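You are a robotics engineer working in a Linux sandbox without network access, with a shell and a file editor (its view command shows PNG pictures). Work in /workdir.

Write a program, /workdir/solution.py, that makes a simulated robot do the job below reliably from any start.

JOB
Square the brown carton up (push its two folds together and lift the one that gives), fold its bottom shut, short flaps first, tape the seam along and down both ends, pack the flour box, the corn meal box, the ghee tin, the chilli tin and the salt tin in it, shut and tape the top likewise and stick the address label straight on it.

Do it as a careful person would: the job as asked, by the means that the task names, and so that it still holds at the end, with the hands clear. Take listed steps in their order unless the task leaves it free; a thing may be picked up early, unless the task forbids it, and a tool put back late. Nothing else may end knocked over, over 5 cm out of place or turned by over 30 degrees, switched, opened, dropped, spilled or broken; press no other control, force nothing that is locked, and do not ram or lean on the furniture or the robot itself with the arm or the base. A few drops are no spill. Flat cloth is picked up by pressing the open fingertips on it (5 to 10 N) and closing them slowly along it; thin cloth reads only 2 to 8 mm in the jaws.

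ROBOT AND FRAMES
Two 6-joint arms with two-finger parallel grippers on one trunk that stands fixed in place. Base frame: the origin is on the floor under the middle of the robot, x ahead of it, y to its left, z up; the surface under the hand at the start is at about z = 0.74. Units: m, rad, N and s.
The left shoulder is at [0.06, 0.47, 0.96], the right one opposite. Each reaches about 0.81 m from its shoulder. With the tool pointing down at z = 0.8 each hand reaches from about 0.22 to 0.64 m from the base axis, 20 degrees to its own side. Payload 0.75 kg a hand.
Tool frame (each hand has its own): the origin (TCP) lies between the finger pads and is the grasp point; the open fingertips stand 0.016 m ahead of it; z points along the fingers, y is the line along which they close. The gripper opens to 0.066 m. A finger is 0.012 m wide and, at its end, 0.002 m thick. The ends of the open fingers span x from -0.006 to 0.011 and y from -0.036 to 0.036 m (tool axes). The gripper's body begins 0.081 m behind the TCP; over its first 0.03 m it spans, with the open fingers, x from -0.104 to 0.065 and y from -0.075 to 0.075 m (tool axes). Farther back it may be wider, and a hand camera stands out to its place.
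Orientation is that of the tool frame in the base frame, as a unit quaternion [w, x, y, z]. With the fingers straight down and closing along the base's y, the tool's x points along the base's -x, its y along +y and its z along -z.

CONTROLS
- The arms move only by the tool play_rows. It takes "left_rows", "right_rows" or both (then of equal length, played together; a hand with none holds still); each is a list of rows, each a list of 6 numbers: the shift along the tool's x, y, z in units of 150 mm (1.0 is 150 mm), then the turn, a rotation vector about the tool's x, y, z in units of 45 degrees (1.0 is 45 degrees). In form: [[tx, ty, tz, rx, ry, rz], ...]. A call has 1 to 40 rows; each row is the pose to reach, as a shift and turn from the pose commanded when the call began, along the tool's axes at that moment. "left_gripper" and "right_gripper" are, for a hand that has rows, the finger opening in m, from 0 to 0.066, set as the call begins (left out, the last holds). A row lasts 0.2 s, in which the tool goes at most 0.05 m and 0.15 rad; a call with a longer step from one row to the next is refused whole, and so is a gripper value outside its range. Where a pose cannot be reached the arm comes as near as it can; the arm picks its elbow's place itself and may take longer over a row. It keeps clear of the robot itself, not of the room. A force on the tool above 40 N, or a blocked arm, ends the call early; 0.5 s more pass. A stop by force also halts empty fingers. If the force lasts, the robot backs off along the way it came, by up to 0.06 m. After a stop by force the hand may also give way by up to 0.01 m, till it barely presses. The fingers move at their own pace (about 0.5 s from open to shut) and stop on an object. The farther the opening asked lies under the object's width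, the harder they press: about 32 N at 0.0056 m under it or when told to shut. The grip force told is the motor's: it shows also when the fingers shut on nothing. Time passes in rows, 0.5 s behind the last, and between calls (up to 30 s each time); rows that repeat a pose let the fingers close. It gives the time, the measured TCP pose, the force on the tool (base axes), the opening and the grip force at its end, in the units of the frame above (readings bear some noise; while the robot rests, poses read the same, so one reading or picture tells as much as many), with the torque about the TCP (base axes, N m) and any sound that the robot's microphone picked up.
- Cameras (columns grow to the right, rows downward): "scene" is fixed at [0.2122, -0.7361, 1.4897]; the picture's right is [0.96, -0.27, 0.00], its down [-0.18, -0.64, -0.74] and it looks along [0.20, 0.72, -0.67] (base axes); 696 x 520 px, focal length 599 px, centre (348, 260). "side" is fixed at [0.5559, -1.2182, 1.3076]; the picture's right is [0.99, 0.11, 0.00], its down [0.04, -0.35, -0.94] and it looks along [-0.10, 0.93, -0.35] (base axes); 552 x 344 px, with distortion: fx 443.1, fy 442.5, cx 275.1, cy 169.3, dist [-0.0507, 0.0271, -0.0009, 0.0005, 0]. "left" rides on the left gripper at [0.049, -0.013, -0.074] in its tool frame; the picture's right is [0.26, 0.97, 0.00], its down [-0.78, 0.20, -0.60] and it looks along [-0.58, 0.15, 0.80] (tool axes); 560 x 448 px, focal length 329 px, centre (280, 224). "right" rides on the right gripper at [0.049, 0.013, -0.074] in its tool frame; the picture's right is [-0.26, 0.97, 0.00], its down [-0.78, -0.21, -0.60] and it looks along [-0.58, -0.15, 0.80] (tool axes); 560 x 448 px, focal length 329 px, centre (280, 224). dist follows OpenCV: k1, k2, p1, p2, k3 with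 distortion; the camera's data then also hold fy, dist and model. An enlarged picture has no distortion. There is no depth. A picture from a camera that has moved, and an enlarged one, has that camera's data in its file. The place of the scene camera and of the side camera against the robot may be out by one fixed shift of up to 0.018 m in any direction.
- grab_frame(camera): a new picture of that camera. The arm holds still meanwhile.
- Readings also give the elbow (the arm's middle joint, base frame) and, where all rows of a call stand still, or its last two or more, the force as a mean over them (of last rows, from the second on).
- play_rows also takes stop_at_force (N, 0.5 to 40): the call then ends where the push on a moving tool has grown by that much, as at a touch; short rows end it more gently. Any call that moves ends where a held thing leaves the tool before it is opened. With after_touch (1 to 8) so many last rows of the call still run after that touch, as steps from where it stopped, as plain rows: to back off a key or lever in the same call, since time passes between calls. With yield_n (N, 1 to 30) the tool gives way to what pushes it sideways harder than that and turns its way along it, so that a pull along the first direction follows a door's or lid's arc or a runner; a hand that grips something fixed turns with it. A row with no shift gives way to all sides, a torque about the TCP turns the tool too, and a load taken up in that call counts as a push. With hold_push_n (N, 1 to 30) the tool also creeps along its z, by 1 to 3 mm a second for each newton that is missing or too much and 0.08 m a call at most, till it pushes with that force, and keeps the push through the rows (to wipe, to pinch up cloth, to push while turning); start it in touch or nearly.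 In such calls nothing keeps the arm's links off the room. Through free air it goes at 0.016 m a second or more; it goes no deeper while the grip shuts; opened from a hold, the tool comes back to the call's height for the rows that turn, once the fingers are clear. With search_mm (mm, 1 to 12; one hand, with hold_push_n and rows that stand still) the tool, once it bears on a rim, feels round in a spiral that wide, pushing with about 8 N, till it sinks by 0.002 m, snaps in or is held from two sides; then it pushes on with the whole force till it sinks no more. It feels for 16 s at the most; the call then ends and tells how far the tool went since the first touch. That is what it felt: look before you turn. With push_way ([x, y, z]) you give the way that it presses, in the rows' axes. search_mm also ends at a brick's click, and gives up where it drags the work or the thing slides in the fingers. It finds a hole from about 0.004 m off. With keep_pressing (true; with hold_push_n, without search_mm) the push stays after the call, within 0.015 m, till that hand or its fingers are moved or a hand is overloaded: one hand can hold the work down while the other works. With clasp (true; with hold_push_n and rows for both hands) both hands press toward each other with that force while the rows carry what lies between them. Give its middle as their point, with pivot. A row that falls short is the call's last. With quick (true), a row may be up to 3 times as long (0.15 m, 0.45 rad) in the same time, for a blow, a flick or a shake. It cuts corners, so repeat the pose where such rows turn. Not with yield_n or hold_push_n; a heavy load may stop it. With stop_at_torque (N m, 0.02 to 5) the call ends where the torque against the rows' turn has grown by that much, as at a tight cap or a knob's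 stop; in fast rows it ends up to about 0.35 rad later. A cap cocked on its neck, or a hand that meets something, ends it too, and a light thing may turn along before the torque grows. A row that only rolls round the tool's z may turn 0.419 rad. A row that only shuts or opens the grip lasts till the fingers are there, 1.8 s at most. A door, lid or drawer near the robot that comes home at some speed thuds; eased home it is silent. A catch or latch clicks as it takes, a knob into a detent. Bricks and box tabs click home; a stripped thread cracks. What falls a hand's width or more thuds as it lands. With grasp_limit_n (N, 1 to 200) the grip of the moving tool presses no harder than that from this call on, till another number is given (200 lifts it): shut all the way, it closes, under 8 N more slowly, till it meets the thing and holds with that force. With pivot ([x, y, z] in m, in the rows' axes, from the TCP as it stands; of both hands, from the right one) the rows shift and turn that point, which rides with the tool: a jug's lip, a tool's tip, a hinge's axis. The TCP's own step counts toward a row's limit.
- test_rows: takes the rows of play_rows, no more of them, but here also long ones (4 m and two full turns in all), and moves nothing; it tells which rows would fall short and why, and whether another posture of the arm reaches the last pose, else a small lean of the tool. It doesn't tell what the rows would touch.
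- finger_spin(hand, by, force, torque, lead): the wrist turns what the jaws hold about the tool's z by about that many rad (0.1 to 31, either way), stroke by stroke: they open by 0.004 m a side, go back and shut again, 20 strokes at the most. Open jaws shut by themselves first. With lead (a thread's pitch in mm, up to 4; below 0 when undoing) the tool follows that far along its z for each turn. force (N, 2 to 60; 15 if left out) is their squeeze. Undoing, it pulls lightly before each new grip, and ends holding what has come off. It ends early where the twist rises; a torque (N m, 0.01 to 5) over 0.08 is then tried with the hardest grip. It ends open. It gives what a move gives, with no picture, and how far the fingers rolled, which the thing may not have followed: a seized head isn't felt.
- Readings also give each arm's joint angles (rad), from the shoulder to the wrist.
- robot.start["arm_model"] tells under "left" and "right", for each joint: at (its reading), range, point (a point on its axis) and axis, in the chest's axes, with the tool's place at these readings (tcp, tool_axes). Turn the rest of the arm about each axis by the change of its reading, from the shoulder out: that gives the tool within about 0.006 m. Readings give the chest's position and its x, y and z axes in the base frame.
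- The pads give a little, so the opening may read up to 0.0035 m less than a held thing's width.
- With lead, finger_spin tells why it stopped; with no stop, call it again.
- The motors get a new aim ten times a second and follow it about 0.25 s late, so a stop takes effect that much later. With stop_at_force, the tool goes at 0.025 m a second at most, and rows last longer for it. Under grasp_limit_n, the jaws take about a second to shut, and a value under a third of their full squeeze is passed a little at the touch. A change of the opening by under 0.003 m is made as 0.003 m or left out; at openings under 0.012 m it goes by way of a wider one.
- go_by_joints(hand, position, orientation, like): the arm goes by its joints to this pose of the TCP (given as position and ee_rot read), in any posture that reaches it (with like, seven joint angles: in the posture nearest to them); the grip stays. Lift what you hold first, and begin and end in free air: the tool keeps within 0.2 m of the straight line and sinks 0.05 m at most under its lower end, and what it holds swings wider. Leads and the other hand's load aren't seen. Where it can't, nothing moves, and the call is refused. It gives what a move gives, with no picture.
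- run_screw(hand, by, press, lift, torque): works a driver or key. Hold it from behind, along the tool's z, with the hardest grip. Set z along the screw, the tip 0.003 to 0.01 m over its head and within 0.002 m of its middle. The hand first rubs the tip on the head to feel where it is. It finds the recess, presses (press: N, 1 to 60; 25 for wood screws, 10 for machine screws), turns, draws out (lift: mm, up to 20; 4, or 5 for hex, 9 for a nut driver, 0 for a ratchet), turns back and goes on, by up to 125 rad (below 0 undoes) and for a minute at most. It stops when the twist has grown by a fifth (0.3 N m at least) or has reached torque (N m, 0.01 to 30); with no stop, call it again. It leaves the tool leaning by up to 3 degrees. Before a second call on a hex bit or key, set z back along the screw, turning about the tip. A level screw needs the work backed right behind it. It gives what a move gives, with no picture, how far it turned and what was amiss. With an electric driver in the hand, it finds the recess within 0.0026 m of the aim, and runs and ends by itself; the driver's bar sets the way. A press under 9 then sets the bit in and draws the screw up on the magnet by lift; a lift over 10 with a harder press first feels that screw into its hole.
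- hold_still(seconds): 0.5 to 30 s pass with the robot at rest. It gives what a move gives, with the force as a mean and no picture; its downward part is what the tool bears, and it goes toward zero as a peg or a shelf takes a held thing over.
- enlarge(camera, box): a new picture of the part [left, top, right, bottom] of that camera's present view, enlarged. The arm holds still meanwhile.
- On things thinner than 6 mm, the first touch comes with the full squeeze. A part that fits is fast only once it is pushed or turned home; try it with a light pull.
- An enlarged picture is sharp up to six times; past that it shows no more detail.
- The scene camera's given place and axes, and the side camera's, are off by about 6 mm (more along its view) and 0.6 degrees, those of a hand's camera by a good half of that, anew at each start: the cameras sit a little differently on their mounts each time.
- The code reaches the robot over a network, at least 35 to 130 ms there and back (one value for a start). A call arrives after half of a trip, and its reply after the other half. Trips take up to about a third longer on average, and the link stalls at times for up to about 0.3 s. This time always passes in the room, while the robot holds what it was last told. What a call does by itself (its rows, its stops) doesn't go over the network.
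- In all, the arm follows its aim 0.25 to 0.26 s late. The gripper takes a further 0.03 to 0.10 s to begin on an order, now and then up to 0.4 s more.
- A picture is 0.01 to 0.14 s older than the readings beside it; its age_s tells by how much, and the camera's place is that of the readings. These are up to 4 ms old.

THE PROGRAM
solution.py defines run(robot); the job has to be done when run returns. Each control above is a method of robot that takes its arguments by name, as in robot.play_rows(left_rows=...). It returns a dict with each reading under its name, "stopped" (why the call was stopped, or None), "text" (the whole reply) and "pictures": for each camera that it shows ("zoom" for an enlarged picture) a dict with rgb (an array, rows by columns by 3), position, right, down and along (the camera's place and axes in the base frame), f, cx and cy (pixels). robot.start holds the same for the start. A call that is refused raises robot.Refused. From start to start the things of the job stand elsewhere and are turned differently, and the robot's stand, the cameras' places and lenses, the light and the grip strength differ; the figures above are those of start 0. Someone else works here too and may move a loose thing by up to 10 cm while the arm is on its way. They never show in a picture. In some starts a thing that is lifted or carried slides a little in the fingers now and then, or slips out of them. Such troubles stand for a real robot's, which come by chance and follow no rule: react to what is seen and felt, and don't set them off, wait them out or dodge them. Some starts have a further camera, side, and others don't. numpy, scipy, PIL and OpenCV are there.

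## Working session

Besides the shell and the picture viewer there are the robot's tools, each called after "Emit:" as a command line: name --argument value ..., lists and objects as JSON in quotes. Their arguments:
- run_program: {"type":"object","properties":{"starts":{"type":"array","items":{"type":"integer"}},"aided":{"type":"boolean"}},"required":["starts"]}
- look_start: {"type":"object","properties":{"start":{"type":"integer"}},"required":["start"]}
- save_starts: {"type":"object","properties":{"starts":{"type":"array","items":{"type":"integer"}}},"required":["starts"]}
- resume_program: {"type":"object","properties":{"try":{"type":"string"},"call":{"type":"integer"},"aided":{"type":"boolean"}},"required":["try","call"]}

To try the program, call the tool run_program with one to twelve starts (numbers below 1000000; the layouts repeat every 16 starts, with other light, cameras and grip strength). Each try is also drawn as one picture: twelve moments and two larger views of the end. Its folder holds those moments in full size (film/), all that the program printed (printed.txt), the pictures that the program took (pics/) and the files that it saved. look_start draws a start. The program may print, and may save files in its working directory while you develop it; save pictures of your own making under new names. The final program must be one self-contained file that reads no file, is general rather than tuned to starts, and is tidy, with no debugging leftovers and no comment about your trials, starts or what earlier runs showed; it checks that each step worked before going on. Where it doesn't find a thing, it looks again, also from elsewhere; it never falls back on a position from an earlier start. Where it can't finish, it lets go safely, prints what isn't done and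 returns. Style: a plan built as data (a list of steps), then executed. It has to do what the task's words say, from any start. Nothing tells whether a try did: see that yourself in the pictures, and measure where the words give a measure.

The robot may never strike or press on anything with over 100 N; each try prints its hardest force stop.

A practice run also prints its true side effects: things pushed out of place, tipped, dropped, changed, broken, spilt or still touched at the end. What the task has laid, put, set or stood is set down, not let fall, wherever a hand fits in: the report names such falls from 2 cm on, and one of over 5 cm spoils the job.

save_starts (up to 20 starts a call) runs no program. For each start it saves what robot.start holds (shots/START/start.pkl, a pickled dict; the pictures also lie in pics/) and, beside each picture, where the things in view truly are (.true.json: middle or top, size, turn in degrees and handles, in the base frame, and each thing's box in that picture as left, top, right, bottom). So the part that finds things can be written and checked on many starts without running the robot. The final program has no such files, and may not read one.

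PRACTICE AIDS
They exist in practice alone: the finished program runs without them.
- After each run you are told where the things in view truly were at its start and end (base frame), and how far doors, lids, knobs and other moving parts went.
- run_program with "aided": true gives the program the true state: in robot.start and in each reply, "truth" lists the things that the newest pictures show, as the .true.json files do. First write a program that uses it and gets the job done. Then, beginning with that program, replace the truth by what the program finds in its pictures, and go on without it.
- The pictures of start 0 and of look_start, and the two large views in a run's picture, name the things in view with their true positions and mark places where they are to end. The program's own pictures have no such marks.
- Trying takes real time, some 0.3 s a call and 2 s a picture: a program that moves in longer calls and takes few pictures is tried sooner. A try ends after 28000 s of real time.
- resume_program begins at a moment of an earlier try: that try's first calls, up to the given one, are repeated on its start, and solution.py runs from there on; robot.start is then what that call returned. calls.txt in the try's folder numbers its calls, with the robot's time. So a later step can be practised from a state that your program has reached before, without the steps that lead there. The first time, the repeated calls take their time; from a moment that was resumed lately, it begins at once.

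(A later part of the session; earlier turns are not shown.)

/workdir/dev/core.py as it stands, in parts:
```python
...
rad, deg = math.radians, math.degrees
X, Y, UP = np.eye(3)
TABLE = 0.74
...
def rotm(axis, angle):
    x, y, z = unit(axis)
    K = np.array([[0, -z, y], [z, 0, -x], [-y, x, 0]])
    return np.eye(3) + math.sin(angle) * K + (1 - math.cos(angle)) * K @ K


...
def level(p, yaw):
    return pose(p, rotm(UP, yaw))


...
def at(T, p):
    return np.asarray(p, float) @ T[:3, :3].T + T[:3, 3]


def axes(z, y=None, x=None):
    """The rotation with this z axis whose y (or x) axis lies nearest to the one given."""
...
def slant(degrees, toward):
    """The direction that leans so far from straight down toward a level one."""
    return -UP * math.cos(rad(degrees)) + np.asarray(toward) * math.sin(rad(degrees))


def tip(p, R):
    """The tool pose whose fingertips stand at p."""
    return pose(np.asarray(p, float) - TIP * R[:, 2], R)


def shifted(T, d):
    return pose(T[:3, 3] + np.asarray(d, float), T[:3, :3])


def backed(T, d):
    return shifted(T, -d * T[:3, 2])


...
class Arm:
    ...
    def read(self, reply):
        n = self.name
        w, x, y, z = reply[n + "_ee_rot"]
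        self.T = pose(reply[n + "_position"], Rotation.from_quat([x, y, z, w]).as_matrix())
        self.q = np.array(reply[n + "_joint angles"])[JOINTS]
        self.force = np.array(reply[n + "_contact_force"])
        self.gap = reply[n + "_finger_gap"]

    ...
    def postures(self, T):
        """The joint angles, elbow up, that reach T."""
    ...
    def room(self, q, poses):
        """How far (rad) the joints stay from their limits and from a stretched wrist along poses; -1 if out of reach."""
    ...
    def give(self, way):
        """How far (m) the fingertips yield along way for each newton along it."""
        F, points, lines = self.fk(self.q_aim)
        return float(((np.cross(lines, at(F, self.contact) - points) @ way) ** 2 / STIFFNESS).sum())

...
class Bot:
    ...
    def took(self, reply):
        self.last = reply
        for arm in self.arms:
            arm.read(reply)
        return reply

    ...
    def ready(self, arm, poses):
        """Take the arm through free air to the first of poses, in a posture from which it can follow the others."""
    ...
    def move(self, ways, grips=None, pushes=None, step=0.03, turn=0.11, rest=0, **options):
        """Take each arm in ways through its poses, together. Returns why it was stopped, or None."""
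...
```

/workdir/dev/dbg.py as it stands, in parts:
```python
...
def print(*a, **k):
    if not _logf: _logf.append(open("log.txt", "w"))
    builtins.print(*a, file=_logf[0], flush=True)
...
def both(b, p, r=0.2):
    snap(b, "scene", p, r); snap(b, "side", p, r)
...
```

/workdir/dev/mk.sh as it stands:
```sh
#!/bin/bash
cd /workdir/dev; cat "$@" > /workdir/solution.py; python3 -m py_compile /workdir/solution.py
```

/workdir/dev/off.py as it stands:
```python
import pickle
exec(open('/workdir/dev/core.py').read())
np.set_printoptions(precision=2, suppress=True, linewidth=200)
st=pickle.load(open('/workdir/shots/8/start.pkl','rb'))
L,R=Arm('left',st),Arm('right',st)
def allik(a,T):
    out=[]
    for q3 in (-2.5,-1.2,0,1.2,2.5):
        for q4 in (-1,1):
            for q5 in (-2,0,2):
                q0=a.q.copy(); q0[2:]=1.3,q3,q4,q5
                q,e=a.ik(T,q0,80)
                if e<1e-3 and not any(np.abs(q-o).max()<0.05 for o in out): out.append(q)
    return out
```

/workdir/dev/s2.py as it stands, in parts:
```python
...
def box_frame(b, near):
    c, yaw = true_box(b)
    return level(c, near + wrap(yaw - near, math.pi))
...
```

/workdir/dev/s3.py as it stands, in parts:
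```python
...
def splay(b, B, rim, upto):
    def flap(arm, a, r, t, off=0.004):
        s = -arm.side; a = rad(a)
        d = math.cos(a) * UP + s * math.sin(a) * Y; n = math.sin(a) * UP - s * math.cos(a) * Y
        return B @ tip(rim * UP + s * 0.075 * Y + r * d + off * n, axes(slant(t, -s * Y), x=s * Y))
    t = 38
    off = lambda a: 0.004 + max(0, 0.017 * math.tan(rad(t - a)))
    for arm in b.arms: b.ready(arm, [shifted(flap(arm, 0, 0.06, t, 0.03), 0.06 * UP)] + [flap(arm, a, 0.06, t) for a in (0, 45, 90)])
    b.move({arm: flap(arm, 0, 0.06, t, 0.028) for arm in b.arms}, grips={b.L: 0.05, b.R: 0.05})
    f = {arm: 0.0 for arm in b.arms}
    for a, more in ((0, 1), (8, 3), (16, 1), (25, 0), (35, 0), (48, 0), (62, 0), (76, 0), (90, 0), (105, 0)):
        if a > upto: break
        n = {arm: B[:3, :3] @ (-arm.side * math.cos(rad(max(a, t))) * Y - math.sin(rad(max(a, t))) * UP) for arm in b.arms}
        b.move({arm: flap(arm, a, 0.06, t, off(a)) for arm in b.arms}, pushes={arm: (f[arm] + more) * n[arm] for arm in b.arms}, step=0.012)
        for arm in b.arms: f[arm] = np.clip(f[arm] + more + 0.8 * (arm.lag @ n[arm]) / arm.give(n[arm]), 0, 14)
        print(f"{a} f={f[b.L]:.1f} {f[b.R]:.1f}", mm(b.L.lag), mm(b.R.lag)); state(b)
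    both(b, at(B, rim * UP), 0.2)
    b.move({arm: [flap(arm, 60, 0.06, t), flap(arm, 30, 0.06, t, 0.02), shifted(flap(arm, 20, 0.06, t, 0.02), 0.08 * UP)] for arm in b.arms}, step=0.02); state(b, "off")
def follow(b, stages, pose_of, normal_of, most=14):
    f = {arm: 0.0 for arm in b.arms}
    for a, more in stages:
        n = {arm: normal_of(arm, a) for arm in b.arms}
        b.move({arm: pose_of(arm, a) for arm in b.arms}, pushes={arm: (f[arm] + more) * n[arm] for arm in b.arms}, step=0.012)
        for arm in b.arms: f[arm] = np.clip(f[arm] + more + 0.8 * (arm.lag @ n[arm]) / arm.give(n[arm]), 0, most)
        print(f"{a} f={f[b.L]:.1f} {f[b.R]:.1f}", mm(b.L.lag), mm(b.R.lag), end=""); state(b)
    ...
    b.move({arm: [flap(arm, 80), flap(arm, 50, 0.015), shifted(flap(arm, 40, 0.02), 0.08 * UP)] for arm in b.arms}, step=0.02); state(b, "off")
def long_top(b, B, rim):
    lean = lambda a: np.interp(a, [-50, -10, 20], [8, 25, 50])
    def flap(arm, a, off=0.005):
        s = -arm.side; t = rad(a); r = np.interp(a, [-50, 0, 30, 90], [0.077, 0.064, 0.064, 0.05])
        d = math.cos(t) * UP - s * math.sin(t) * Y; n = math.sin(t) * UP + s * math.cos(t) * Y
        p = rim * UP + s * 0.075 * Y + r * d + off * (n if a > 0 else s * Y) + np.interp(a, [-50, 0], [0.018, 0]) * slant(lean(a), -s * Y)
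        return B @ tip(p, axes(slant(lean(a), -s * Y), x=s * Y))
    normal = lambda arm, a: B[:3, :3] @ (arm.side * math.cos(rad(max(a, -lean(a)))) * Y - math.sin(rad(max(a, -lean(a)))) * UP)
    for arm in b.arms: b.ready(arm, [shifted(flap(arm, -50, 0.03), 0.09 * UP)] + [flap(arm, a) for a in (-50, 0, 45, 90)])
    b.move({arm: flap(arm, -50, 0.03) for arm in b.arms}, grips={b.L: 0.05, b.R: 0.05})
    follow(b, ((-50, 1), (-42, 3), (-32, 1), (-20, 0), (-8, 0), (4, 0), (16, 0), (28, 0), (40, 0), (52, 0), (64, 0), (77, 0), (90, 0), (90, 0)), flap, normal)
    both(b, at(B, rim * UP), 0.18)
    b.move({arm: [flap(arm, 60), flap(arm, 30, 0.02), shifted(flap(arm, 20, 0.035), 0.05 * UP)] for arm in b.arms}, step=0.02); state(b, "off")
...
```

View /tmp/m.png

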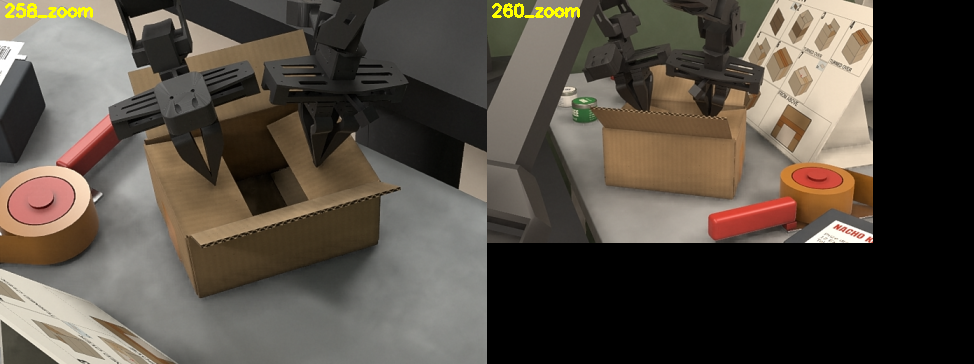

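```bash
cd /workdir/dev; python3 - <<'EOF'
s = open('s3.py').read()
a, c = s.index('def long_top'), s.index('    follow(b, ((-50, 1)')
s = s[:a] + '''def long_top(b, B, rim):
    def flap(arm, a, off=0.005):
        s = -arm.side; t = rad(a); r = np.interp(a, [-50, 0, 30, 90], [0.06, 0.064, 0.064, 0.05])
        d = math.cos(t) * UP - s * math.sin(t) * Y; n = math.sin(t) * UP + s * math.cos(t) * Y
        return B @ tip(rim * UP + s * 0.075 * Y + r * d + off * n, axes(slant(50, -s * Y), x=s * Y))
    normal = lambda arm, a: B[:3, :3] @ (arm.side * math.cos(rad(a)) * Y - math.sin(rad(a)) * UP)
    for arm in b.arms: b.ready(arm, [shifted(backed(flap(arm, -50, 0.025), 0.05), 0.04 * UP)] + [flap(arm, a) for a in (-50, 0, 45, 90)])
    b.move({arm: [backed(flap(arm, -50, 0.025), 0.04), flap(arm, -50, 0.025)] for arm in b.arms}, grips={b.L: 0.05, b.R: 0.05})
''' + s[c:]
s = s.replace("((-50, 1), (-42, 3), (-32, 1), (-20, 0), (-8, 0), (4, 0)", "((-50, 0), (-36, 1), (-22, 1), (-8, 1), (4, 0)")
open('s3.py', 'w').write(s)
EOF
cat > e23.py <<'EOF'
RESUME = 55
def main(b):
    b.took(b.robot.hold_still(seconds=0.5))
    B = box_frame(b, rad(150))
    long_top(b, B, 0.1025)
    both(b, at(B, 0.1 * UP), 0.2)
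EOF
./mk.sh core.py dbg.py s1.py s2.py s3.py e23.py; tail -3 ../runs/055_start8/calls.txt
```

```text
212 406.1 s enlarge
213 408.6 s play_rows
214 410.2 s play_rows
```

Emit:
resume_program --try "055_start8" --call 213 --aided true

```text
start 8: the program ran to its end; ended at 412 s after 2 calls; force stops 0; side effects: none; picture: runs/056_start8/film.png
truly, at the start (base frame, m): brown carton middle [0.438, 0.176, 0.742], turned -90.0 degrees; flour box middle [0.456, 0.448, 0.761], turned -35.0 degrees; brown carton inside top [0.394, 0.176, 0.818], turned -90.0 degrees; corn meal box middle [0.575, 0.519, 0.761], turned 24.0 degrees; ghee tin middle [0.298, 0.356, 0.761], turned -72.0 degrees; chilli tin middle [0.446, 0.635, 0.758], turned -171.0 degrees; salt tin middle [0.28, 0.47, 0.758], turned 159.0 degrees; address label middle [0.438, -0.37, 0.815], turned -64.0 degrees; brown carton back bottom flap middle [0.35, 0.026, 0.751], turned to 0.0 degrees (shut 90.0, open 0.0); brown carton right bottom flap middle [0.354, -0.004, 0.744], turned to -0.0 degrees (shut 90.0, open 0.0); brown carton front bottom flap middle [0.349, 0.176, 0.742], turned to 0.0 degrees (shut 90.0, open 0.0); brown carton back wall middle [0.439, 0.026, 0.751], turned to 178.0 degrees (shut 90.0, open 0.0); brown carton left bottom flap middle [0.353, 0.206, 0.748], turned to 0.0 degrees (shut 90.0, open 0.0); brown carton right wall middle [0.439, -0.004, 0.744], turned to 2.0 degrees (shut 90.0, open 0.0); brown carton left wall middle [0.438, 0.206, 0.748], turned to 2.0 degrees (shut 90.0, open 0.0); brown carton back top flap middle [0.527, 0.026, 0.751], turned to 0.0 degrees (shut 90.0, open 0.0)
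truly, at the end (base frame, m): brown carton middle [0.353, -0.031, 0.792], turned 146.0 degrees; flour box middle [0.456, 0.448, 0.761], turned -35.0 degrees; corn meal box middle [0.575, 0.519, 0.761], turned 24.0 degrees; ghee tin middle [0.298, 0.356, 0.761], turned -72.0 degrees; chilli tin middle [0.446, 0.635, 0.758], turned -171.0 degrees; salt tin middle [0.28, 0.47, 0.758], turned 159.0 degrees; address label middle [0.438, -0.37, 0.815], turned -64.0 degrees; brown carton back top flap middle [0.452, 0.124, 0.867], turned to -51.1 degrees (shut 90.0, open 0.0); brown carton left top flap middle [0.457, -0.01, 0.863], turned to 51.2 degrees (shut 90.0, open 0.0); brown carton back wall middle [0.435, 0.099, 0.792], turned to 92.2 degrees (shut 90.0, open 0.0); brown carton front top flap middle [0.337, -0.054, 0.869], turned to -46.9 degrees (shut 90.0, open 0.0); brown carton left wall middle [0.482, -0.026, 0.792], turned to 87.8 degrees (shut 90.0, open 0.0); brown carton right top flap middle [0.332, 0.078, 0.862], turned to 52.5 degrees (shut 90.0, open 0.0); carton leaflet middle [0.704, 0.149, 0.873], turned -93.0 degrees; brown carton left bottom flap middle [0.45, -0.006, 0.746], turned to 90.0 degrees (shut 90.0, open 0.0); brown carton back bottom flap middle [0.414, 0.068, 0.742], turned to 90.3 degrees (shut 90.0, open 0.0)
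truly, parts that move: brown carton back bottom flap turns from 90 (shut) to 0 (open) degrees: 0 at the start, 0 to 90.3 on the way, 90.3 at the end; brown carton right bottom flap turns from 90 (shut) to 0 (open) degrees: -0 at the start, -0 to 90 on the way, 90 at the end; brown carton front bottom flap turns from 90 (shut) to 0 (open) degrees: 0 at the start, 0 to 90.3 on the way, 90.3 at the end; brown carton back wall turns from 90 (shut) to 0 (open) degrees: 178 at the start, 92.2 to 178 on the way, 92.2 at the end; brown carton left bottom flap turns from 90 (shut) to 0 (open) degrees: 0 at the start, 0 to 90 on the way, 90 at the end; brown carton right wall turns from 90 (shut) to 0 (open) degrees: 2 at the start, 2 to 87.8 on the way, 87.8 at the end; brown carton left wall turns from 90 (shut) to 0 (open) degrees: 2 at the start, 2 to 87.8 on the way, 87.8 at the end; brown carton back top flap turns from 90 (shut) to 0 (open) degrees: 0 at the start, -51.1 to 0 on the way, -51.1 at the end
EXC )
                       ~~~~~~~^^^^^^^^^^^^^^^^^^^^^^^^^^^^^^^^^^^^^^^^^^^^^^^^^^^^^^^^^^^^^^^^^^^^^^^^^^^^^^^^^^^^^^^^^^^^^^^^^^^^^^^^^^^
  File "solution.py", line 260, in ready
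    raise Trouble(f"the {arm.name} arm cannot reach its work")
<run_path>.Trouble: the right arm cannot reach its work
```

```bash
cd /workdir; dev/lg 230; rm /tmp/m.png; python3 dev/mont.py l -c 4 -s 0.6 $(cd runs/$(ls runs | tail -1); ls pics/*zoom.png | tail -4)
```

```text
resumed at 408.6 408.6
Traceback (most recent call last):
  File "solution.py", line 393, in run
    main(b)
    ~~~~^^^
  File "solution.py", line 632, in main
    long_top(b, B, 0.1025)
    ~~~~~~~~^^^^^^^^^^^^^^
  File "solution.py", line 609, in long_top
    for arm in b.arms: b.ready(arm, [shifted(backed(flap(arm, -50, 0.025), 0.05), 0.04 * UP)] + [flap(arm, a) for a in (-50, 0, 45, 90)])
                       ~~~~~~~^^^^^^^^^^^^^^^^^^^^^^^^^^^^^^^^^^^^^^^^^^^^^^^^^^^^^^^^^^^^^^^^^^^^^^^^^^^^^^^^^^^^^^^^^^^^^^^^^^^^^^^^^^^
  File "solution.py", line 260, in ready
    raise Trouble(f"the {arm.name} arm cannot reach its work")
<run_path>.Trouble: the right arm cannot reach its work
ls: cannot access 'pics/*zoom.png': No such file or directory
Traceback (most recent call last):
  File "/workdir/dev/mont.py", line 27, in <module>
    H, W = max(i.shape[0] for i in ims), max(i.shape[1] for i in ims)
           ~~~^^^^^^^^^^^^^^^^^^^^^^^^^
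ValueError: max() iterable argument is empty
```

View /tmp/m.png

```text
The path /tmp/m.png does not exist. Please provide a valid path.
```

```bash
cd /workdir/dev; cat > r2.py <<'EOF'
exec(open('off.py').read())
B = level([0.394, 0.034, TABLE], rad(146)); rim = 0.1025
def flap(arm, a, off=0.005, lean=50, side=0):
    s = -arm.side; t = rad(a); r = np.interp(a, [-50, 0, 30, 90], [0.06, 0.064, 0.064, 0.05])
    d = math.cos(t) * UP - s * math.sin(t) * Y; n = math.sin(t) * UP + s * math.cos(t) * Y
    return B @ tip(rim * UP + s * 0.075 * Y + r * d + off * n, rotm(UP, rad(side)) @ axes(slant(lean, -s * Y), x=s * Y))
for lean in (50, 60, 25):
  P = [shifted(backed(flap(R, -50, 0.025, lean), 0.05), 0.04 * UP)] + [flap(R, a, lean=lean) for a in (-50, 0, 45, 90)]
  for T in P: print(lean, [q for q in R.postures(T) if abs(q[3]) < 1.6])
  print([R.room(q, P) for q in R.postures(P[0])])
EOF
python3 r2.py
```

```text
50 [array([ 1.  , -0.09,  2.35, -1.22,  0.02,  1.23]), array([ 1.  , -0.09,  2.35, -0.96,  0.02,  0.97])]
50 [array([ 0.99,  0.2 ,  2.22,  0.08, -0.15, -0.07])]
50 [array([ 0.99,  0.24,  2.03, -1.17,  0.01,  1.18]), array([ 0.99,  0.24,  2.03, -1.35,  0.01,  1.36])]
50 []
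50 [array([ 0.99,  0.51,  1.83,  0.15, -0.06, -0.15])]
[-1.0, -1.0]
60 [array([ 1.  , -0.06,  2.49,  0.06, -0.34, -0.04])]
60 [array([ 0.99,  0.24,  2.32,  0.03, -0.47, -0.02])]
60 [array([ 0.99,  0.26,  2.14,  0.04, -0.3 , -0.04])]
60 [array([ 0.99,  0.41,  1.97,  0.04, -0.28, -0.04])]
60 [array([ 0.99,  0.53,  1.93,  0.03, -0.36, -0.02])]
[np.float64(0.2760712664626117)]
25 [array([ 0.99,  0.06,  1.9 , -0.01,  0.75,  0.02])]
25 [array([ 0.99,  0.27,  1.87, -0.01,  0.57,  0.02])]
25 [array([ 0.99,  0.35,  1.63, -0.01,  0.73,  0.02])]
25 [array([ 0.99,  0.51,  1.43, -0.01,  0.76,  0.01])]
25 [array([ 0.99,  0.6 ,  1.42, -0.01,  0.68,  0.01])]
[np.float64(0.5689070702131971)]
```

```bash
cd /workdir/dev; python3 - <<'EOF'
s = open('s3.py').read()
s = s.replace("off * n, axes(slant(50, -s * Y), x=s * Y))", "off * n, axes(slant(50 if s < 0 else 60, -s * Y), x=s * Y))")
open('s3.py', 'w').write(s)
EOF
./mk.sh core.py dbg.py s1.py s2.py s3.py e23.py
```

```text
(no output)
```

Emit:
resume_program --try "055_start8" --call 213 --aided true

```text
start 8: the program ran to its end; ended at 440 s after 24 calls; force stops 0; side effects: kit carton is still touched; kit carton back top is still touched; kit carton front top is still touched; picture: runs/057_start8/film.png
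truly, at the start (base frame, m): brown carton middle [0.438, 0.176, 0.742], turned -90.0 degrees; flour box middle [0.456, 0.448, 0.761], turned -35.0 degrees; brown carton inside top [0.394, 0.176, 0.818], turned -90.0 degrees; corn meal box middle [0.575, 0.519, 0.761], turned 24.0 degrees; ghee tin middle [0.298, 0.356, 0.761], turned -72.0 degrees; chilli tin middle [0.446, 0.635, 0.758], turned -171.0 degrees; salt tin middle [0.28, 0.47, 0.758], turned 159.0 degrees; address label middle [0.438, -0.37, 0.815], turned -64.0 degrees; brown carton back bottom flap middle [0.35, 0.026, 0.751], turned to 0.0 degrees (shut 90.0, open 0.0); brown carton right bottom flap middle [0.354, -0.004, 0.744], turned to -0.0 degrees (shut 90.0, open 0.0); brown carton front bottom flap middle [0.349, 0.176, 0.742], turned to 0.0 degrees (shut 90.0, open 0.0); brown carton back wall middle [0.439, 0.026, 0.751], turned to 178.0 degrees (shut 90.0, open 0.0); brown carton left bottom flap middle [0.353, 0.206, 0.748], turned to 0.0 degrees (shut 90.0, open 0.0); brown carton right wall middle [0.439, -0.004, 0.744], turned to 2.0 degrees (shut 90.0, open 0.0); brown carton left wall middle [0.438, 0.206, 0.748], turned to 2.0 degrees (shut 90.0, open 0.0); brown carton back top flap middle [0.527, 0.026, 0.751], turned to 0.0 degrees (shut 90.0, open 0.0)
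truly, at the end (base frame, m): brown carton middle [0.419, -0.022, 0.805], turned 145.0 degrees; flour box middle [0.456, 0.448, 0.761], turned -35.0 degrees; brown carton inside top [0.46, 0.046, 0.766], turned 145.0 degrees; corn meal box middle [0.575, 0.519, 0.761], turned 24.0 degrees; ghee tin middle [0.298, 0.356, 0.761], turned -72.0 degrees; chilli tin middle [0.446, 0.635, 0.758], turned -171.0 degrees; salt tin middle [0.28, 0.47, 0.758], turned 159.0 degrees; address label middle [0.438, -0.37, 0.815], turned -64.0 degrees; brown carton back top flap middle [0.519, 0.108, 0.901], turned to -27.3 degrees (shut 90.0, open 0.0); brown carton front top flap middle [0.412, -0.051, 0.885], turned to -34.2 degrees (shut 90.0, open 0.0); brown carton back wall middle [0.503, 0.105, 0.817], turned to 92.3 degrees (shut 90.0, open 0.0); brown carton right top flap middle [0.404, 0.077, 0.89], turned to 52.3 degrees (shut 90.0, open 0.0); brown carton right wall middle [0.374, 0.102, 0.825], turned to 87.7 degrees (shut 90.0, open 0.0); brown carton front bottom flap middle [0.438, 0.015, 0.758], turned to 90.2 degrees (shut 90.0, open 0.0); brown carton back bottom flap middle [0.478, 0.081, 0.764], turned to 90.2 degrees (shut 90.0, open 0.0); brown carton right bottom flap middle [0.403, 0.088, 0.774], turned to 89.9 degrees (shut 90.0, open 0.0)
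truly, parts that move: brown carton back bottom flap turns from 90 (shut) to 0 (open) degrees: 0 at the start, 0 to 90.3 on the way, 90.2 at the end; brown carton right bottom flap turns from 90 (shut) to 0 (open) degrees: -0 at the start, -0 to 90 on the way, 89.9 at the end; brown carton front bottom flap turns from 90 (shut) to 0 (open) degrees: 0 at the start, 0 to 90.3 on the way, 90.2 at the end; brown carton back wall turns from 90 (shut) to 0 (open) degrees: 178 at the start, 92.2 to 178 on the way, 92.3 at the end; brown carton left bottom flap turns from 90 (shut) to 0 (open) degrees: 0 at the start, 0 to 90 on the way, 89.9 at the end; brown carton right wall turns from 90 (shut) to 0 (open) degrees: 2 at the start, 2 to 87.8 on the way, 87.7 at the end; brown carton left wall turns from 90 (shut) to 0 (open) degrees: 2 at the start, 2 to 87.8 on the way, 87.8 at the end; brown carton back top flap turns from 90 (shut) to 0 (open) degrees: 0 at the start, -51.1 to 0 on the way, -27.3 at the end
```

```bash
cd /workdir; dev/lg 230; rm -f /tmp/m.png; python3 dev/mont.py l -c 4 -s 0.6 $(cd runs/$(ls runs | tail -1); ls pics/*zoom.png | tail -4)
```

```text
resumed at 408.6 408.6
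-50 f=0.5 0.6 [-1, -1, 2] [-1, 1, 2]
     Bt=-48 C[353, -31, 792] y146 t90 Ft=-46 Lt=51 Rt=52
-36 f=1.0 1.9 [2, 2, -1] [-1, 0, 2]
     Bt=-35 C[351, -32, 795] y146 t90 Ft=-34 Lt=51 Rt=52
-22 f=1.6 3.0 [2, 2, 0] [-1, 0, 1]
     Bt=-23 C[345, -41, 819] y146 t97 Ft=-31 Lt=51 Rt=52
-8 f=2.4 3.4 [1, 1, 1] [-1, 0, -1]
     Bt=-8 C[337, -49, 860] y144 t109 Ft=-35 Lt=51 Rt=52
4 f=4.1 6.9 [-6, -8, 2] [1, 2, 4]
     Bt=-24 C[370, -42, 854] y146 t94 Ft=-35 Lt=51 Rt=52
16 f=9.7 14.0 [-22, -25, 7] [3, 6, 11]
     Bt=-24 C[379, -36, 845] y146 t92 Ft=-35 Lt=51 Rt=52
      STOPPED stopped in row 2 (left hand): the arm was blocked (hand on something outside); the command 423.9
28 f=9.7 14.0 [0, 0, 0] [0, 0, 0]
     Bt=-27 C[390, -32, 826] y146 t89 Ft=-35 Rt=52
      STOPPED stopped in row 6 (left hand): the arm was blocked (hand on something outside); the command 425.8
40 f=9.7 14.0 [0, 0, 0] [0, 0, 0]
     Bt=-26 C[401, -32, 818] y145 t90 Ft=-34 Rt=52
      STOPPED stopped in row 7 (left hand): the arm was blocked (hand on something outside); the command 427.8
52 f=9.7 14.0 [0, 0, 0] [0, 0, 0]
     Bt=-26 C[414, -33, 806] y146 t89 Ft=-34 Rt=52
      STOPPED stopped in row 8 (left hand): the arm was blocked (hand on something outside); the command 429.9
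64 f=9.7 14.0 [0, 0, 0] [0, 0, 0]
     Bt=-25 C[420, -32, 797] y145 t87 Ft=-34 Rt=52
      STOPPED stopped in row 8 (left hand): the arm was blocked (hand on something outside); the command 432.1
77 f=9.7 14.0 [0, 0, 0] [0, 0, 0]
     Bt=-22 C[423, -34, 792] y145 t88 Ft=-36 Rt=52
      STOPPED stopped in row 8 (left hand): the arm was blocked (hand on something outside); the command 434.4
90 f=9.7 14.0 [0, 0, 0] [0, 0, 0]
     Bt=-21 C[422, -36, 792] y145 t90 Ft=-36 Rt=52
      STOPPED stopped in row 9 (left hand): the arm was blocked (hand on something outside); the command 436.9
90 f=9.7 14.0 [0, 0, 0] [0, 0, 0]
     Bt=-28 C[423, -35, 792] y145 t89 Ft=-36 Rt=52
      STOPPED stopped in row 8 (left hand): the arm was blocked (hand on something outside); the command 439.4
    off Bt=-27 C[419, -23, 805] y145 t86 Ft=-34 Rt=52
/workdir/runs/057_start8 4 (312, 1672, 3)
```

View /tmp/m.png

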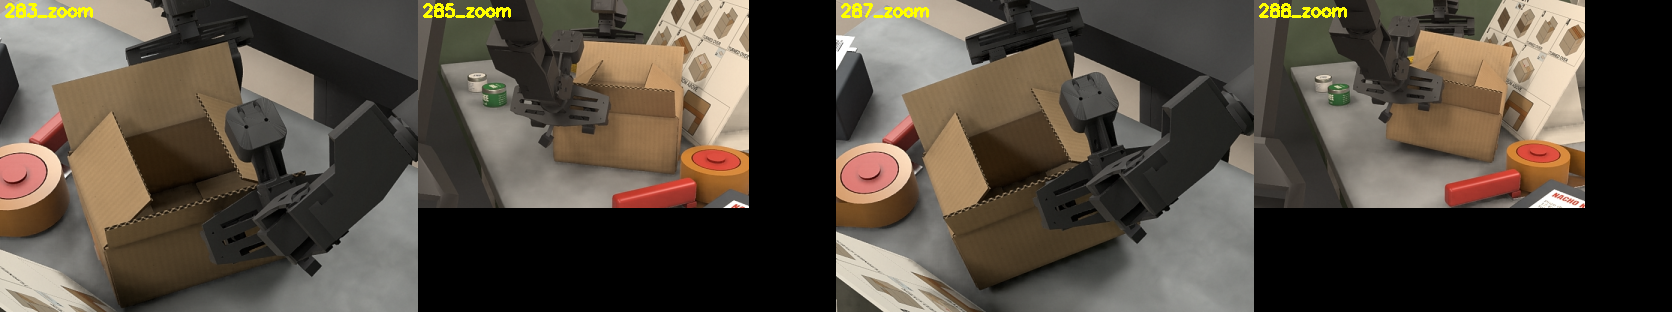

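```bash
cd /workdir/dev; python3 - <<'EOF'
s = open('s3.py').read()
a, c = s.index('def long_top'), s.index('    both(b, at(B, rim * UP), 0.18)')
s = s[:a] + '''def long_top(b, B, rim):
    def flap(arm, a, off=0.005):
        s = -arm.side; t = rad(a); r = np.interp(a, [30, 90], [0.062, 0.05])
        lean = np.interp(a, [-8, 20, 70], [0, 30, 60] if s < 0 else [0, 15, 25])
        if a > 0:
            p = rim * UP + s * 0.075 * Y + r * (math.cos(t) * UP - s * math.sin(t) * Y) + off * (math.sin(t) * UP + s * math.cos(t) * Y)
        else:
            p = (rim + 0.077 * math.cos(t) - 0.016) * UP + s * (0.075 - 0.077 * math.sin(t) + off + 0.003) * Y
        return B @ tip(p, axes(slant(lean, -s * Y), x=s * Y))
    normal = lambda arm, a: B[:3, :3] @ (arm.side * math.cos(rad(max(a, 0))) * Y - math.sin(rad(max(a, 0))) * UP)
    for arm in b.arms: b.ready(arm, [shifted(flap(arm, -50, 0.025), 0.06 * UP)] + [flap(arm, a) for a in (-50, 0, 45, 90)])
    b.move({arm: flap(arm, -50, 0.025) for arm in b.arms}, grips={b.L: 0.05, b.R: 0.05})
    follow(b, ((-50, 0), (-36, 1), (-22, 1), (-8, 1), (4, 0), (16, 0), (28, 0), (40, 0), (52, 0), (64, 0), (77, 0), (90, 0), (90, 0)), flap, normal)
''' + s[c:]
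s = s.replace('''pushes={arm: (f[arm] + more) * n[arm] for arm in b.arms}, step=0.012)
        for arm in b.arms: f[arm] = np.clip(f[arm] + more + 0.8 * (arm.lag @ n[arm]) / arm.give(n[arm]), 0, most)''', '''pushes={arm: (f[arm] + more) * n[arm] for arm in b.arms}, step=0.012)
        if b.last["stopped"]: break
        for arm in b.arms: f[arm] = np.clip(f[arm] + more + 0.8 * (arm.lag @ n[arm]) / arm.give(n[arm]), 0, most)''')
open('s3.py', 'w').write(s)
EOF
./mk.sh core.py dbg.py s1.py s2.py s3.py e23.py
```

```text
(no output)
```

Emit:
resume_program --try "055_start8" --call 213 --aided true

```text
start 8: the program ran to its end; ended at 423 s after 16 calls; force stops 0; side effects: kit carton back top is still touched; kit carton front top is still touched; picture: runs/058_start8/film.png
truly, at the start (base frame, m): brown carton middle [0.438, 0.176, 0.742], turned -90.0 degrees; flour box middle [0.456, 0.448, 0.761], turned -35.0 degrees; brown carton inside top [0.394, 0.176, 0.818], turned -90.0 degrees; corn meal box middle [0.575, 0.519, 0.761], turned 24.0 degrees; ghee tin middle [0.298, 0.356, 0.761], turned -72.0 degrees; chilli tin middle [0.446, 0.635, 0.758], turned -171.0 degrees; salt tin middle [0.28, 0.47, 0.758], turned 159.0 degrees; address label middle [0.438, -0.37, 0.815], turned -64.0 degrees; brown carton back bottom flap middle [0.35, 0.026, 0.751], turned to 0.0 degrees (shut 90.0, open 0.0); brown carton right bottom flap middle [0.354, -0.004, 0.744], turned to -0.0 degrees (shut 90.0, open 0.0); brown carton front bottom flap middle [0.349, 0.176, 0.742], turned to 0.0 degrees (shut 90.0, open 0.0); brown carton back wall middle [0.439, 0.026, 0.751], turned to 178.0 degrees (shut 90.0, open 0.0); brown carton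 left bottom flap middle [0.353, 0.206, 0.748], turned to 0.0 degrees (shut 90.0, open 0.0); brown carton right wall middle [0.439, -0.004, 0.744], turned to 2.0 degrees (shut 90.0, open 0.0); brown carton left wall middle [0.438, 0.206, 0.748], turned to 2.0 degrees (shut 90.0, open 0.0); brown carton back top flap middle [0.527, 0.026, 0.751], turned to 0.0 degrees (shut 90.0, open 0.0)
truly, at the end (base frame, m): brown carton middle [0.376, 0.001, 0.792], turned 144.0 degrees; flour box middle [0.456, 0.448, 0.761], turned -35.0 degrees; corn meal box middle [0.575, 0.519, 0.761], turned 24.0 degrees; ghee tin middle [0.298, 0.356, 0.761], turned -72.0 degrees; chilli tin middle [0.446, 0.635, 0.758], turned -171.0 degrees; salt tin middle [0.28, 0.47, 0.758], turned 159.0 degrees; address label middle [0.438, -0.37, 0.815], turned -64.0 degrees; brown carton front top flap middle [0.376, 0.0, 0.881], turned to -0.5 degrees (shut 90.0, open 0.0); brown carton back top flap middle [0.465, 0.13, 0.881], turned to -4.7 degrees (shut 90.0, open 0.0); brown carton back wall middle [0.463, 0.127, 0.792], turned to 91.3 degrees (shut 90.0, open 0.0); brown carton right top flap middle [0.358, 0.109, 0.862], turned to 52.5 degrees (shut 90.0, open 0.0); brown carton left top flap middle [0.482, 0.019, 0.863], turned to 51.1 degrees (shut 90.0, open 0.0); brown carton back bottom flap middle [0.441, 0.096, 0.742], turned to 90.2 degrees (shut 90.0, open 0.0); brown carton front bottom flap middle [0.399, 0.032, 0.742], turned to 90.2 degrees (shut 90.0, open 0.0); brown carton right wall middle [0.333, 0.126, 0.792], turned to 88.7 degrees (shut 90.0, open 0.0); brown carton left wall middle [0.507, 0.002, 0.792], turned to 88.7 degrees (shut 90.0, open 0.0)
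truly, parts that move: brown carton back bottom flap turns from 90 (shut) to 0 (open) degrees: 0 at the start, 0 to 90.3 on the way, 90.2 at the end; brown carton right bottom flap turns from 90 (shut) to 0 (open) degrees: -0 at the start, -0 to 90 on the way, 90 at the end; brown carton front bottom flap turns from 90 (shut) to 0 (open) degrees: 0 at the start, 0 to 90.3 on the way, 90.2 at the end; brown carton back wall turns from 90 (shut) to 0 (open) degrees: 178 at the start, 91.3 to 178 on the way, 91.3 at the end; brown carton left bottom flap turns from 90 (shut) to 0 (open) degrees: 0 at the start, 0 to 90 on the way, 90 at the end; brown carton right wall turns from 90 (shut) to 0 (open) degrees: 2 at the start, 2 to 88.7 on the way, 88.7 at the end; brown carton left wall turns from 90 (shut) to 0 (open) degrees: 2 at the start, 2 to 88.7 on the way, 88.7 at the end; brown carton back top flap turns from 90 (shut) to 0 (open) degrees: 0 at the start, -51.1 to 0 on the way, -4.7 at the end
```

```bash
cd /workdir; dev/lg 230; rm -f /tmp/m.png; python3 dev/mont.py l -c 4 -s 0.6 $(cd runs/$(ls runs | tail -1); ls pics/*zoom.png | tail -4)
```

```text
resumed at 408.6 408.6
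-50 f=0.1 0.8 [0, -1, 1] [1, 1, -1]
     Bt=-51 C[353, -31, 792] y146 t90 Ft=-46 Lt=51 Rt=52
-36 f=1.7 1.3 [-2, -4, 3] [0, -1, 0]
     Bt=-40 C[353, -30, 792] y145 t90 Ft=-31 Lt=51 Rt=52
-22 f=3.2 2.7 [-2, -3, 0] [1, 0, 1]
     Bt=-24 C[353, -31, 793] y145 t90 Ft=-18 Lt=51 Rt=52
-8 f=9.6 6.1 [-25, -30, 2] [-4, 6, 1]
     Bt=-26 C[368, -21, 793] y146 t90 Ft=-20 Lt=51 Rt=52
      STOPPED stopped in row 3 (left hand): the arm was blocked (hand on the other arm); the commanded p 419.7
      STOPPED stopped in row 9 (left hand): the arm was blocked (hand on something outside); the command 422.4
    off Bt=-3 C[376, 0, 792] y144 t90 Ft=0 Lt=51 Rt=52
/workdir/runs/058_start8 4 (312, 1672, 3)
```

View /tmp/m.png

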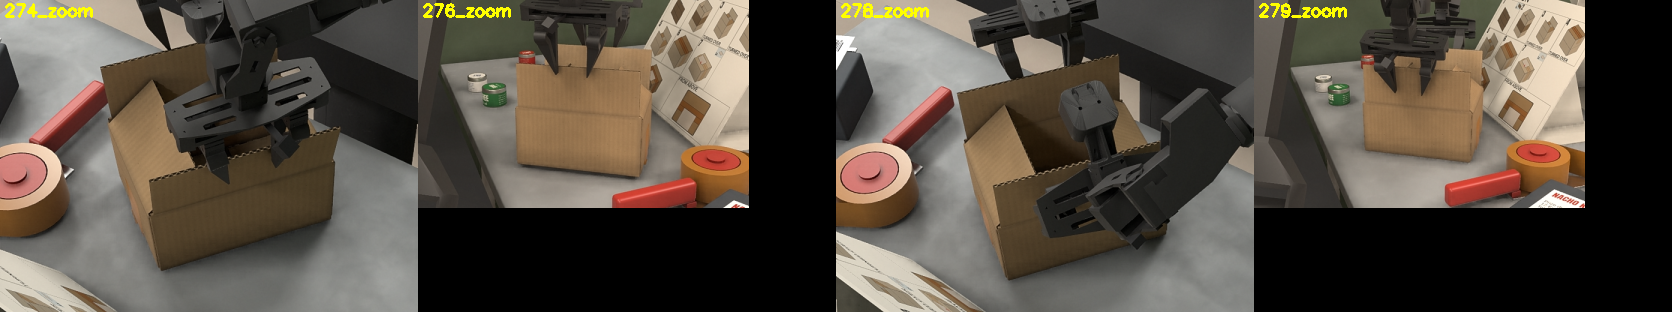

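```bash
cd /workdir/dev; python3 - <<'EOF'
s = open('s3.py').read()
s = s.replace("lean = np.interp(a, [-8, 20, 70], [0, 30, 60] if s < 0 else [0, 15, 25])", "lean = np.interp(a, [-12, 20, 70], [0, 20, 28])")
s = s.replace("        return B @ tip(p, axes(slant(lean, -s * Y), x=s * Y))", "        return B @ tip(p - s * 0.032 * X, axes(slant(lean, -s * Y), x=s * Y))")
s = s.replace("b.move({arm: flap(arm, -50, 0.025) for arm in b.arms}, grips={b.L: 0.05, b.R: 0.05})", "b.move({arm: flap(arm, -50, 0.025) for arm in b.arms}, grips={b.L: 0.066, b.R: 0.066})")
open('s3.py', 'w').write(s)
EOF
./mk.sh core.py dbg.py s1.py s2.py s3.py e23.py
```

```text
(no output)
```

Emit:
resume_program --try "055_start8" --call 213 --aided true

```text
start 8: the program ran to its end; ended at 425 s after 19 calls; force stops 0; side effects: kit carton back top is still touched; kit carton front top is still touched; picture: runs/059_start8/film.png
truly, at the start (base frame, m): brown carton middle [0.438, 0.176, 0.742], turned -90.0 degrees; flour box middle [0.456, 0.448, 0.761], turned -35.0 degrees; brown carton inside top [0.394, 0.176, 0.818], turned -90.0 degrees; corn meal box middle [0.575, 0.519, 0.761], turned 24.0 degrees; ghee tin middle [0.298, 0.356, 0.761], turned -72.0 degrees; chilli tin middle [0.446, 0.635, 0.758], turned -171.0 degrees; salt tin middle [0.28, 0.47, 0.758], turned 159.0 degrees; address label middle [0.438, -0.37, 0.815], turned -64.0 degrees; brown carton back bottom flap middle [0.35, 0.026, 0.751], turned to 0.0 degrees (shut 90.0, open 0.0); brown carton right bottom flap middle [0.354, -0.004, 0.744], turned to -0.0 degrees (shut 90.0, open 0.0); brown carton front bottom flap middle [0.349, 0.176, 0.742], turned to 0.0 degrees (shut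 90.0, open 0.0); brown carton back wall middle [0.439, 0.026, 0.751], turned to 178.0 degrees (shut 90.0, open 0.0); brown carton left bottom flap middle [0.353, 0.206, 0.748], turned to 0.0 degrees (shut 90.0, open 0.0); brown carton right wall middle [0.439, -0.004, 0.744], turned to 2.0 degrees (shut 90.0, open 0.0); brown carton left wall middle [0.438, 0.206, 0.748], turned to 2.0 degrees (shut 90.0, open 0.0); brown carton back top flap middle [0.527, 0.026, 0.751], turned to 0.0 degrees (shut 90.0, open 0.0)
truly, at the end (base frame, m): brown carton middle [0.384, -0.007, 0.792], turned 153.0 degrees; flour box middle [0.456, 0.448, 0.761], turned -35.0 degrees; corn meal box middle [0.575, 0.519, 0.761], turned 24.0 degrees; ghee tin middle [0.298, 0.356, 0.761], turned -72.0 degrees; chilli tin middle [0.446, 0.635, 0.758], turned -171.0 degrees; salt tin middle [0.28, 0.47, 0.758], turned 159.0 degrees; address label middle [0.438, -0.37, 0.815], turned -64.0 degrees; brown carton back top flap middle [0.453, 0.13, 0.881], turned to 1.4 degrees (shut 90.0, open 0.0); brown carton front top flap middle [0.385, -0.005, 0.881], turned to 3.6 degrees (shut 90.0, open 0.0); brown carton back wall middle [0.453, 0.13, 0.792], turned to 90.1 degrees (shut 90.0, open 0.0); brown carton left top flap middle [0.488, 0.027, 0.863], turned to 51.2 degrees (shut 90.0, open 0.0); brown carton right top flap middle [0.35, 0.096, 0.862], turned to 52.5 degrees (shut 90.0, open 0.0); brown carton left wall middle [0.514, 0.014, 0.792], turned to 89.9 degrees (shut 90.0, open 0.0); brown carton back bottom flap middle [0.436, 0.096, 0.742], turned to 90.2 degrees (shut 90.0, open 0.0); brown carton front bottom flap middle [0.401, 0.027, 0.742], turned to 90.2 degrees (shut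 90.0, open 0.0); brown carton right wall middle [0.323, 0.11, 0.792], turned to 89.9 degrees (shut 90.0, open 0.0)
truly, parts that move: brown carton back bottom flap turns from 90 (shut) to 0 (open) degrees: 0 at the start, 0 to 90.3 on the way, 90.2 at the end; brown carton right bottom flap turns from 90 (shut) to 0 (open) degrees: -0 at the start, -0 to 90 on the way, 90 at the end; brown carton front bottom flap turns from 90 (shut) to 0 (open) degrees: 0 at the start, 0 to 90.3 on the way, 90.2 at the end; brown carton back wall turns from 90 (shut) to 0 (open) degrees: 178 at the start, 90.1 to 178 on the way, 90.1 at the end; brown carton left bottom flap turns from 90 (shut) to 0 (open) degrees: 0 at the start, 0 to 90 on the way, 90 at the end; brown carton right wall turns from 90 (shut) to 0 (open) degrees: 2 at the start, 2 to 89.9 on the way, 89.9 at the end; brown carton left wall turns from 90 (shut) to 0 (open) degrees: 2 at the start, 2 to 89.9 on the way, 89.9 at the end; brown carton back top flap turns from 90 (shut) to 0 (open) degrees: 0 at the start, -51.1 to 4.3 on the way, 1.4 at the end
```

```bash
cd /workdir; dev/lg 230; rm -f /tmp/m.png; python3 dev/mont.py l -c 4 -s 0.6 $(cd runs/$(ls runs | tail -1); ls pics/*zoom.png | tail -4)
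```

```text
resumed at 408.6 408.6
-50 f=0.1 1.4 [0, -1, 2] [1, 2, 0]
     Bt=-51 C[353, -30, 792] y146 t90 Ft=-46 Lt=51 Rt=52
-36 f=1.2 1.6 [0, -1, 0] [-1, 0, 0]
     Bt=-35 C[354, -30, 792] y145 t90 Ft=-30 Lt=51 Rt=52
-22 f=1.9 2.4 [2, 2, -2] [-1, 0, 2]
     Bt=-19 C[354, -30, 792] y145 t90 Ft=-17 Lt=51 Rt=52
-8 f=1.5 2.2 [6, 6, -3] [-1, -1, 1]
     Bt=-2 C[352, -31, 794] y146 t90 Ft=-3 Lt=51 Rt=52
4 f=3.0 4.0 [-7, -7, -4] [-4, 5, 3]
     Bt=2 C[361, -28, 794] y147 t90 Ft=2 Lt=51 Rt=52
16 f=7.8 7.4 [-18, -19, -3] [-5, 8, 5]
     Bt=2 C[368, -24, 792] y148 t90 Ft=2 Lt=51 Rt=52
28 f=14.0 13.9 [-29, -30, 2] [-2, 12, 9]
     Bt=4 C[372, -19, 792] y151 t90 Ft=4 Lt=51 Rt=53
      STOPPED stopped in row 2 (left hand): the arm was blocked (hand on something outside); the command 422.4
      STOPPED stopped in row 6 (left hand): the arm was blocked (hand on something outside); the command 424.5
    off Bt=3 C[384, -7, 792] y153 t90 Ft=4 Lt=51 Rt=52
/workdir/runs/059_start8 4 (312, 1672, 3)
```

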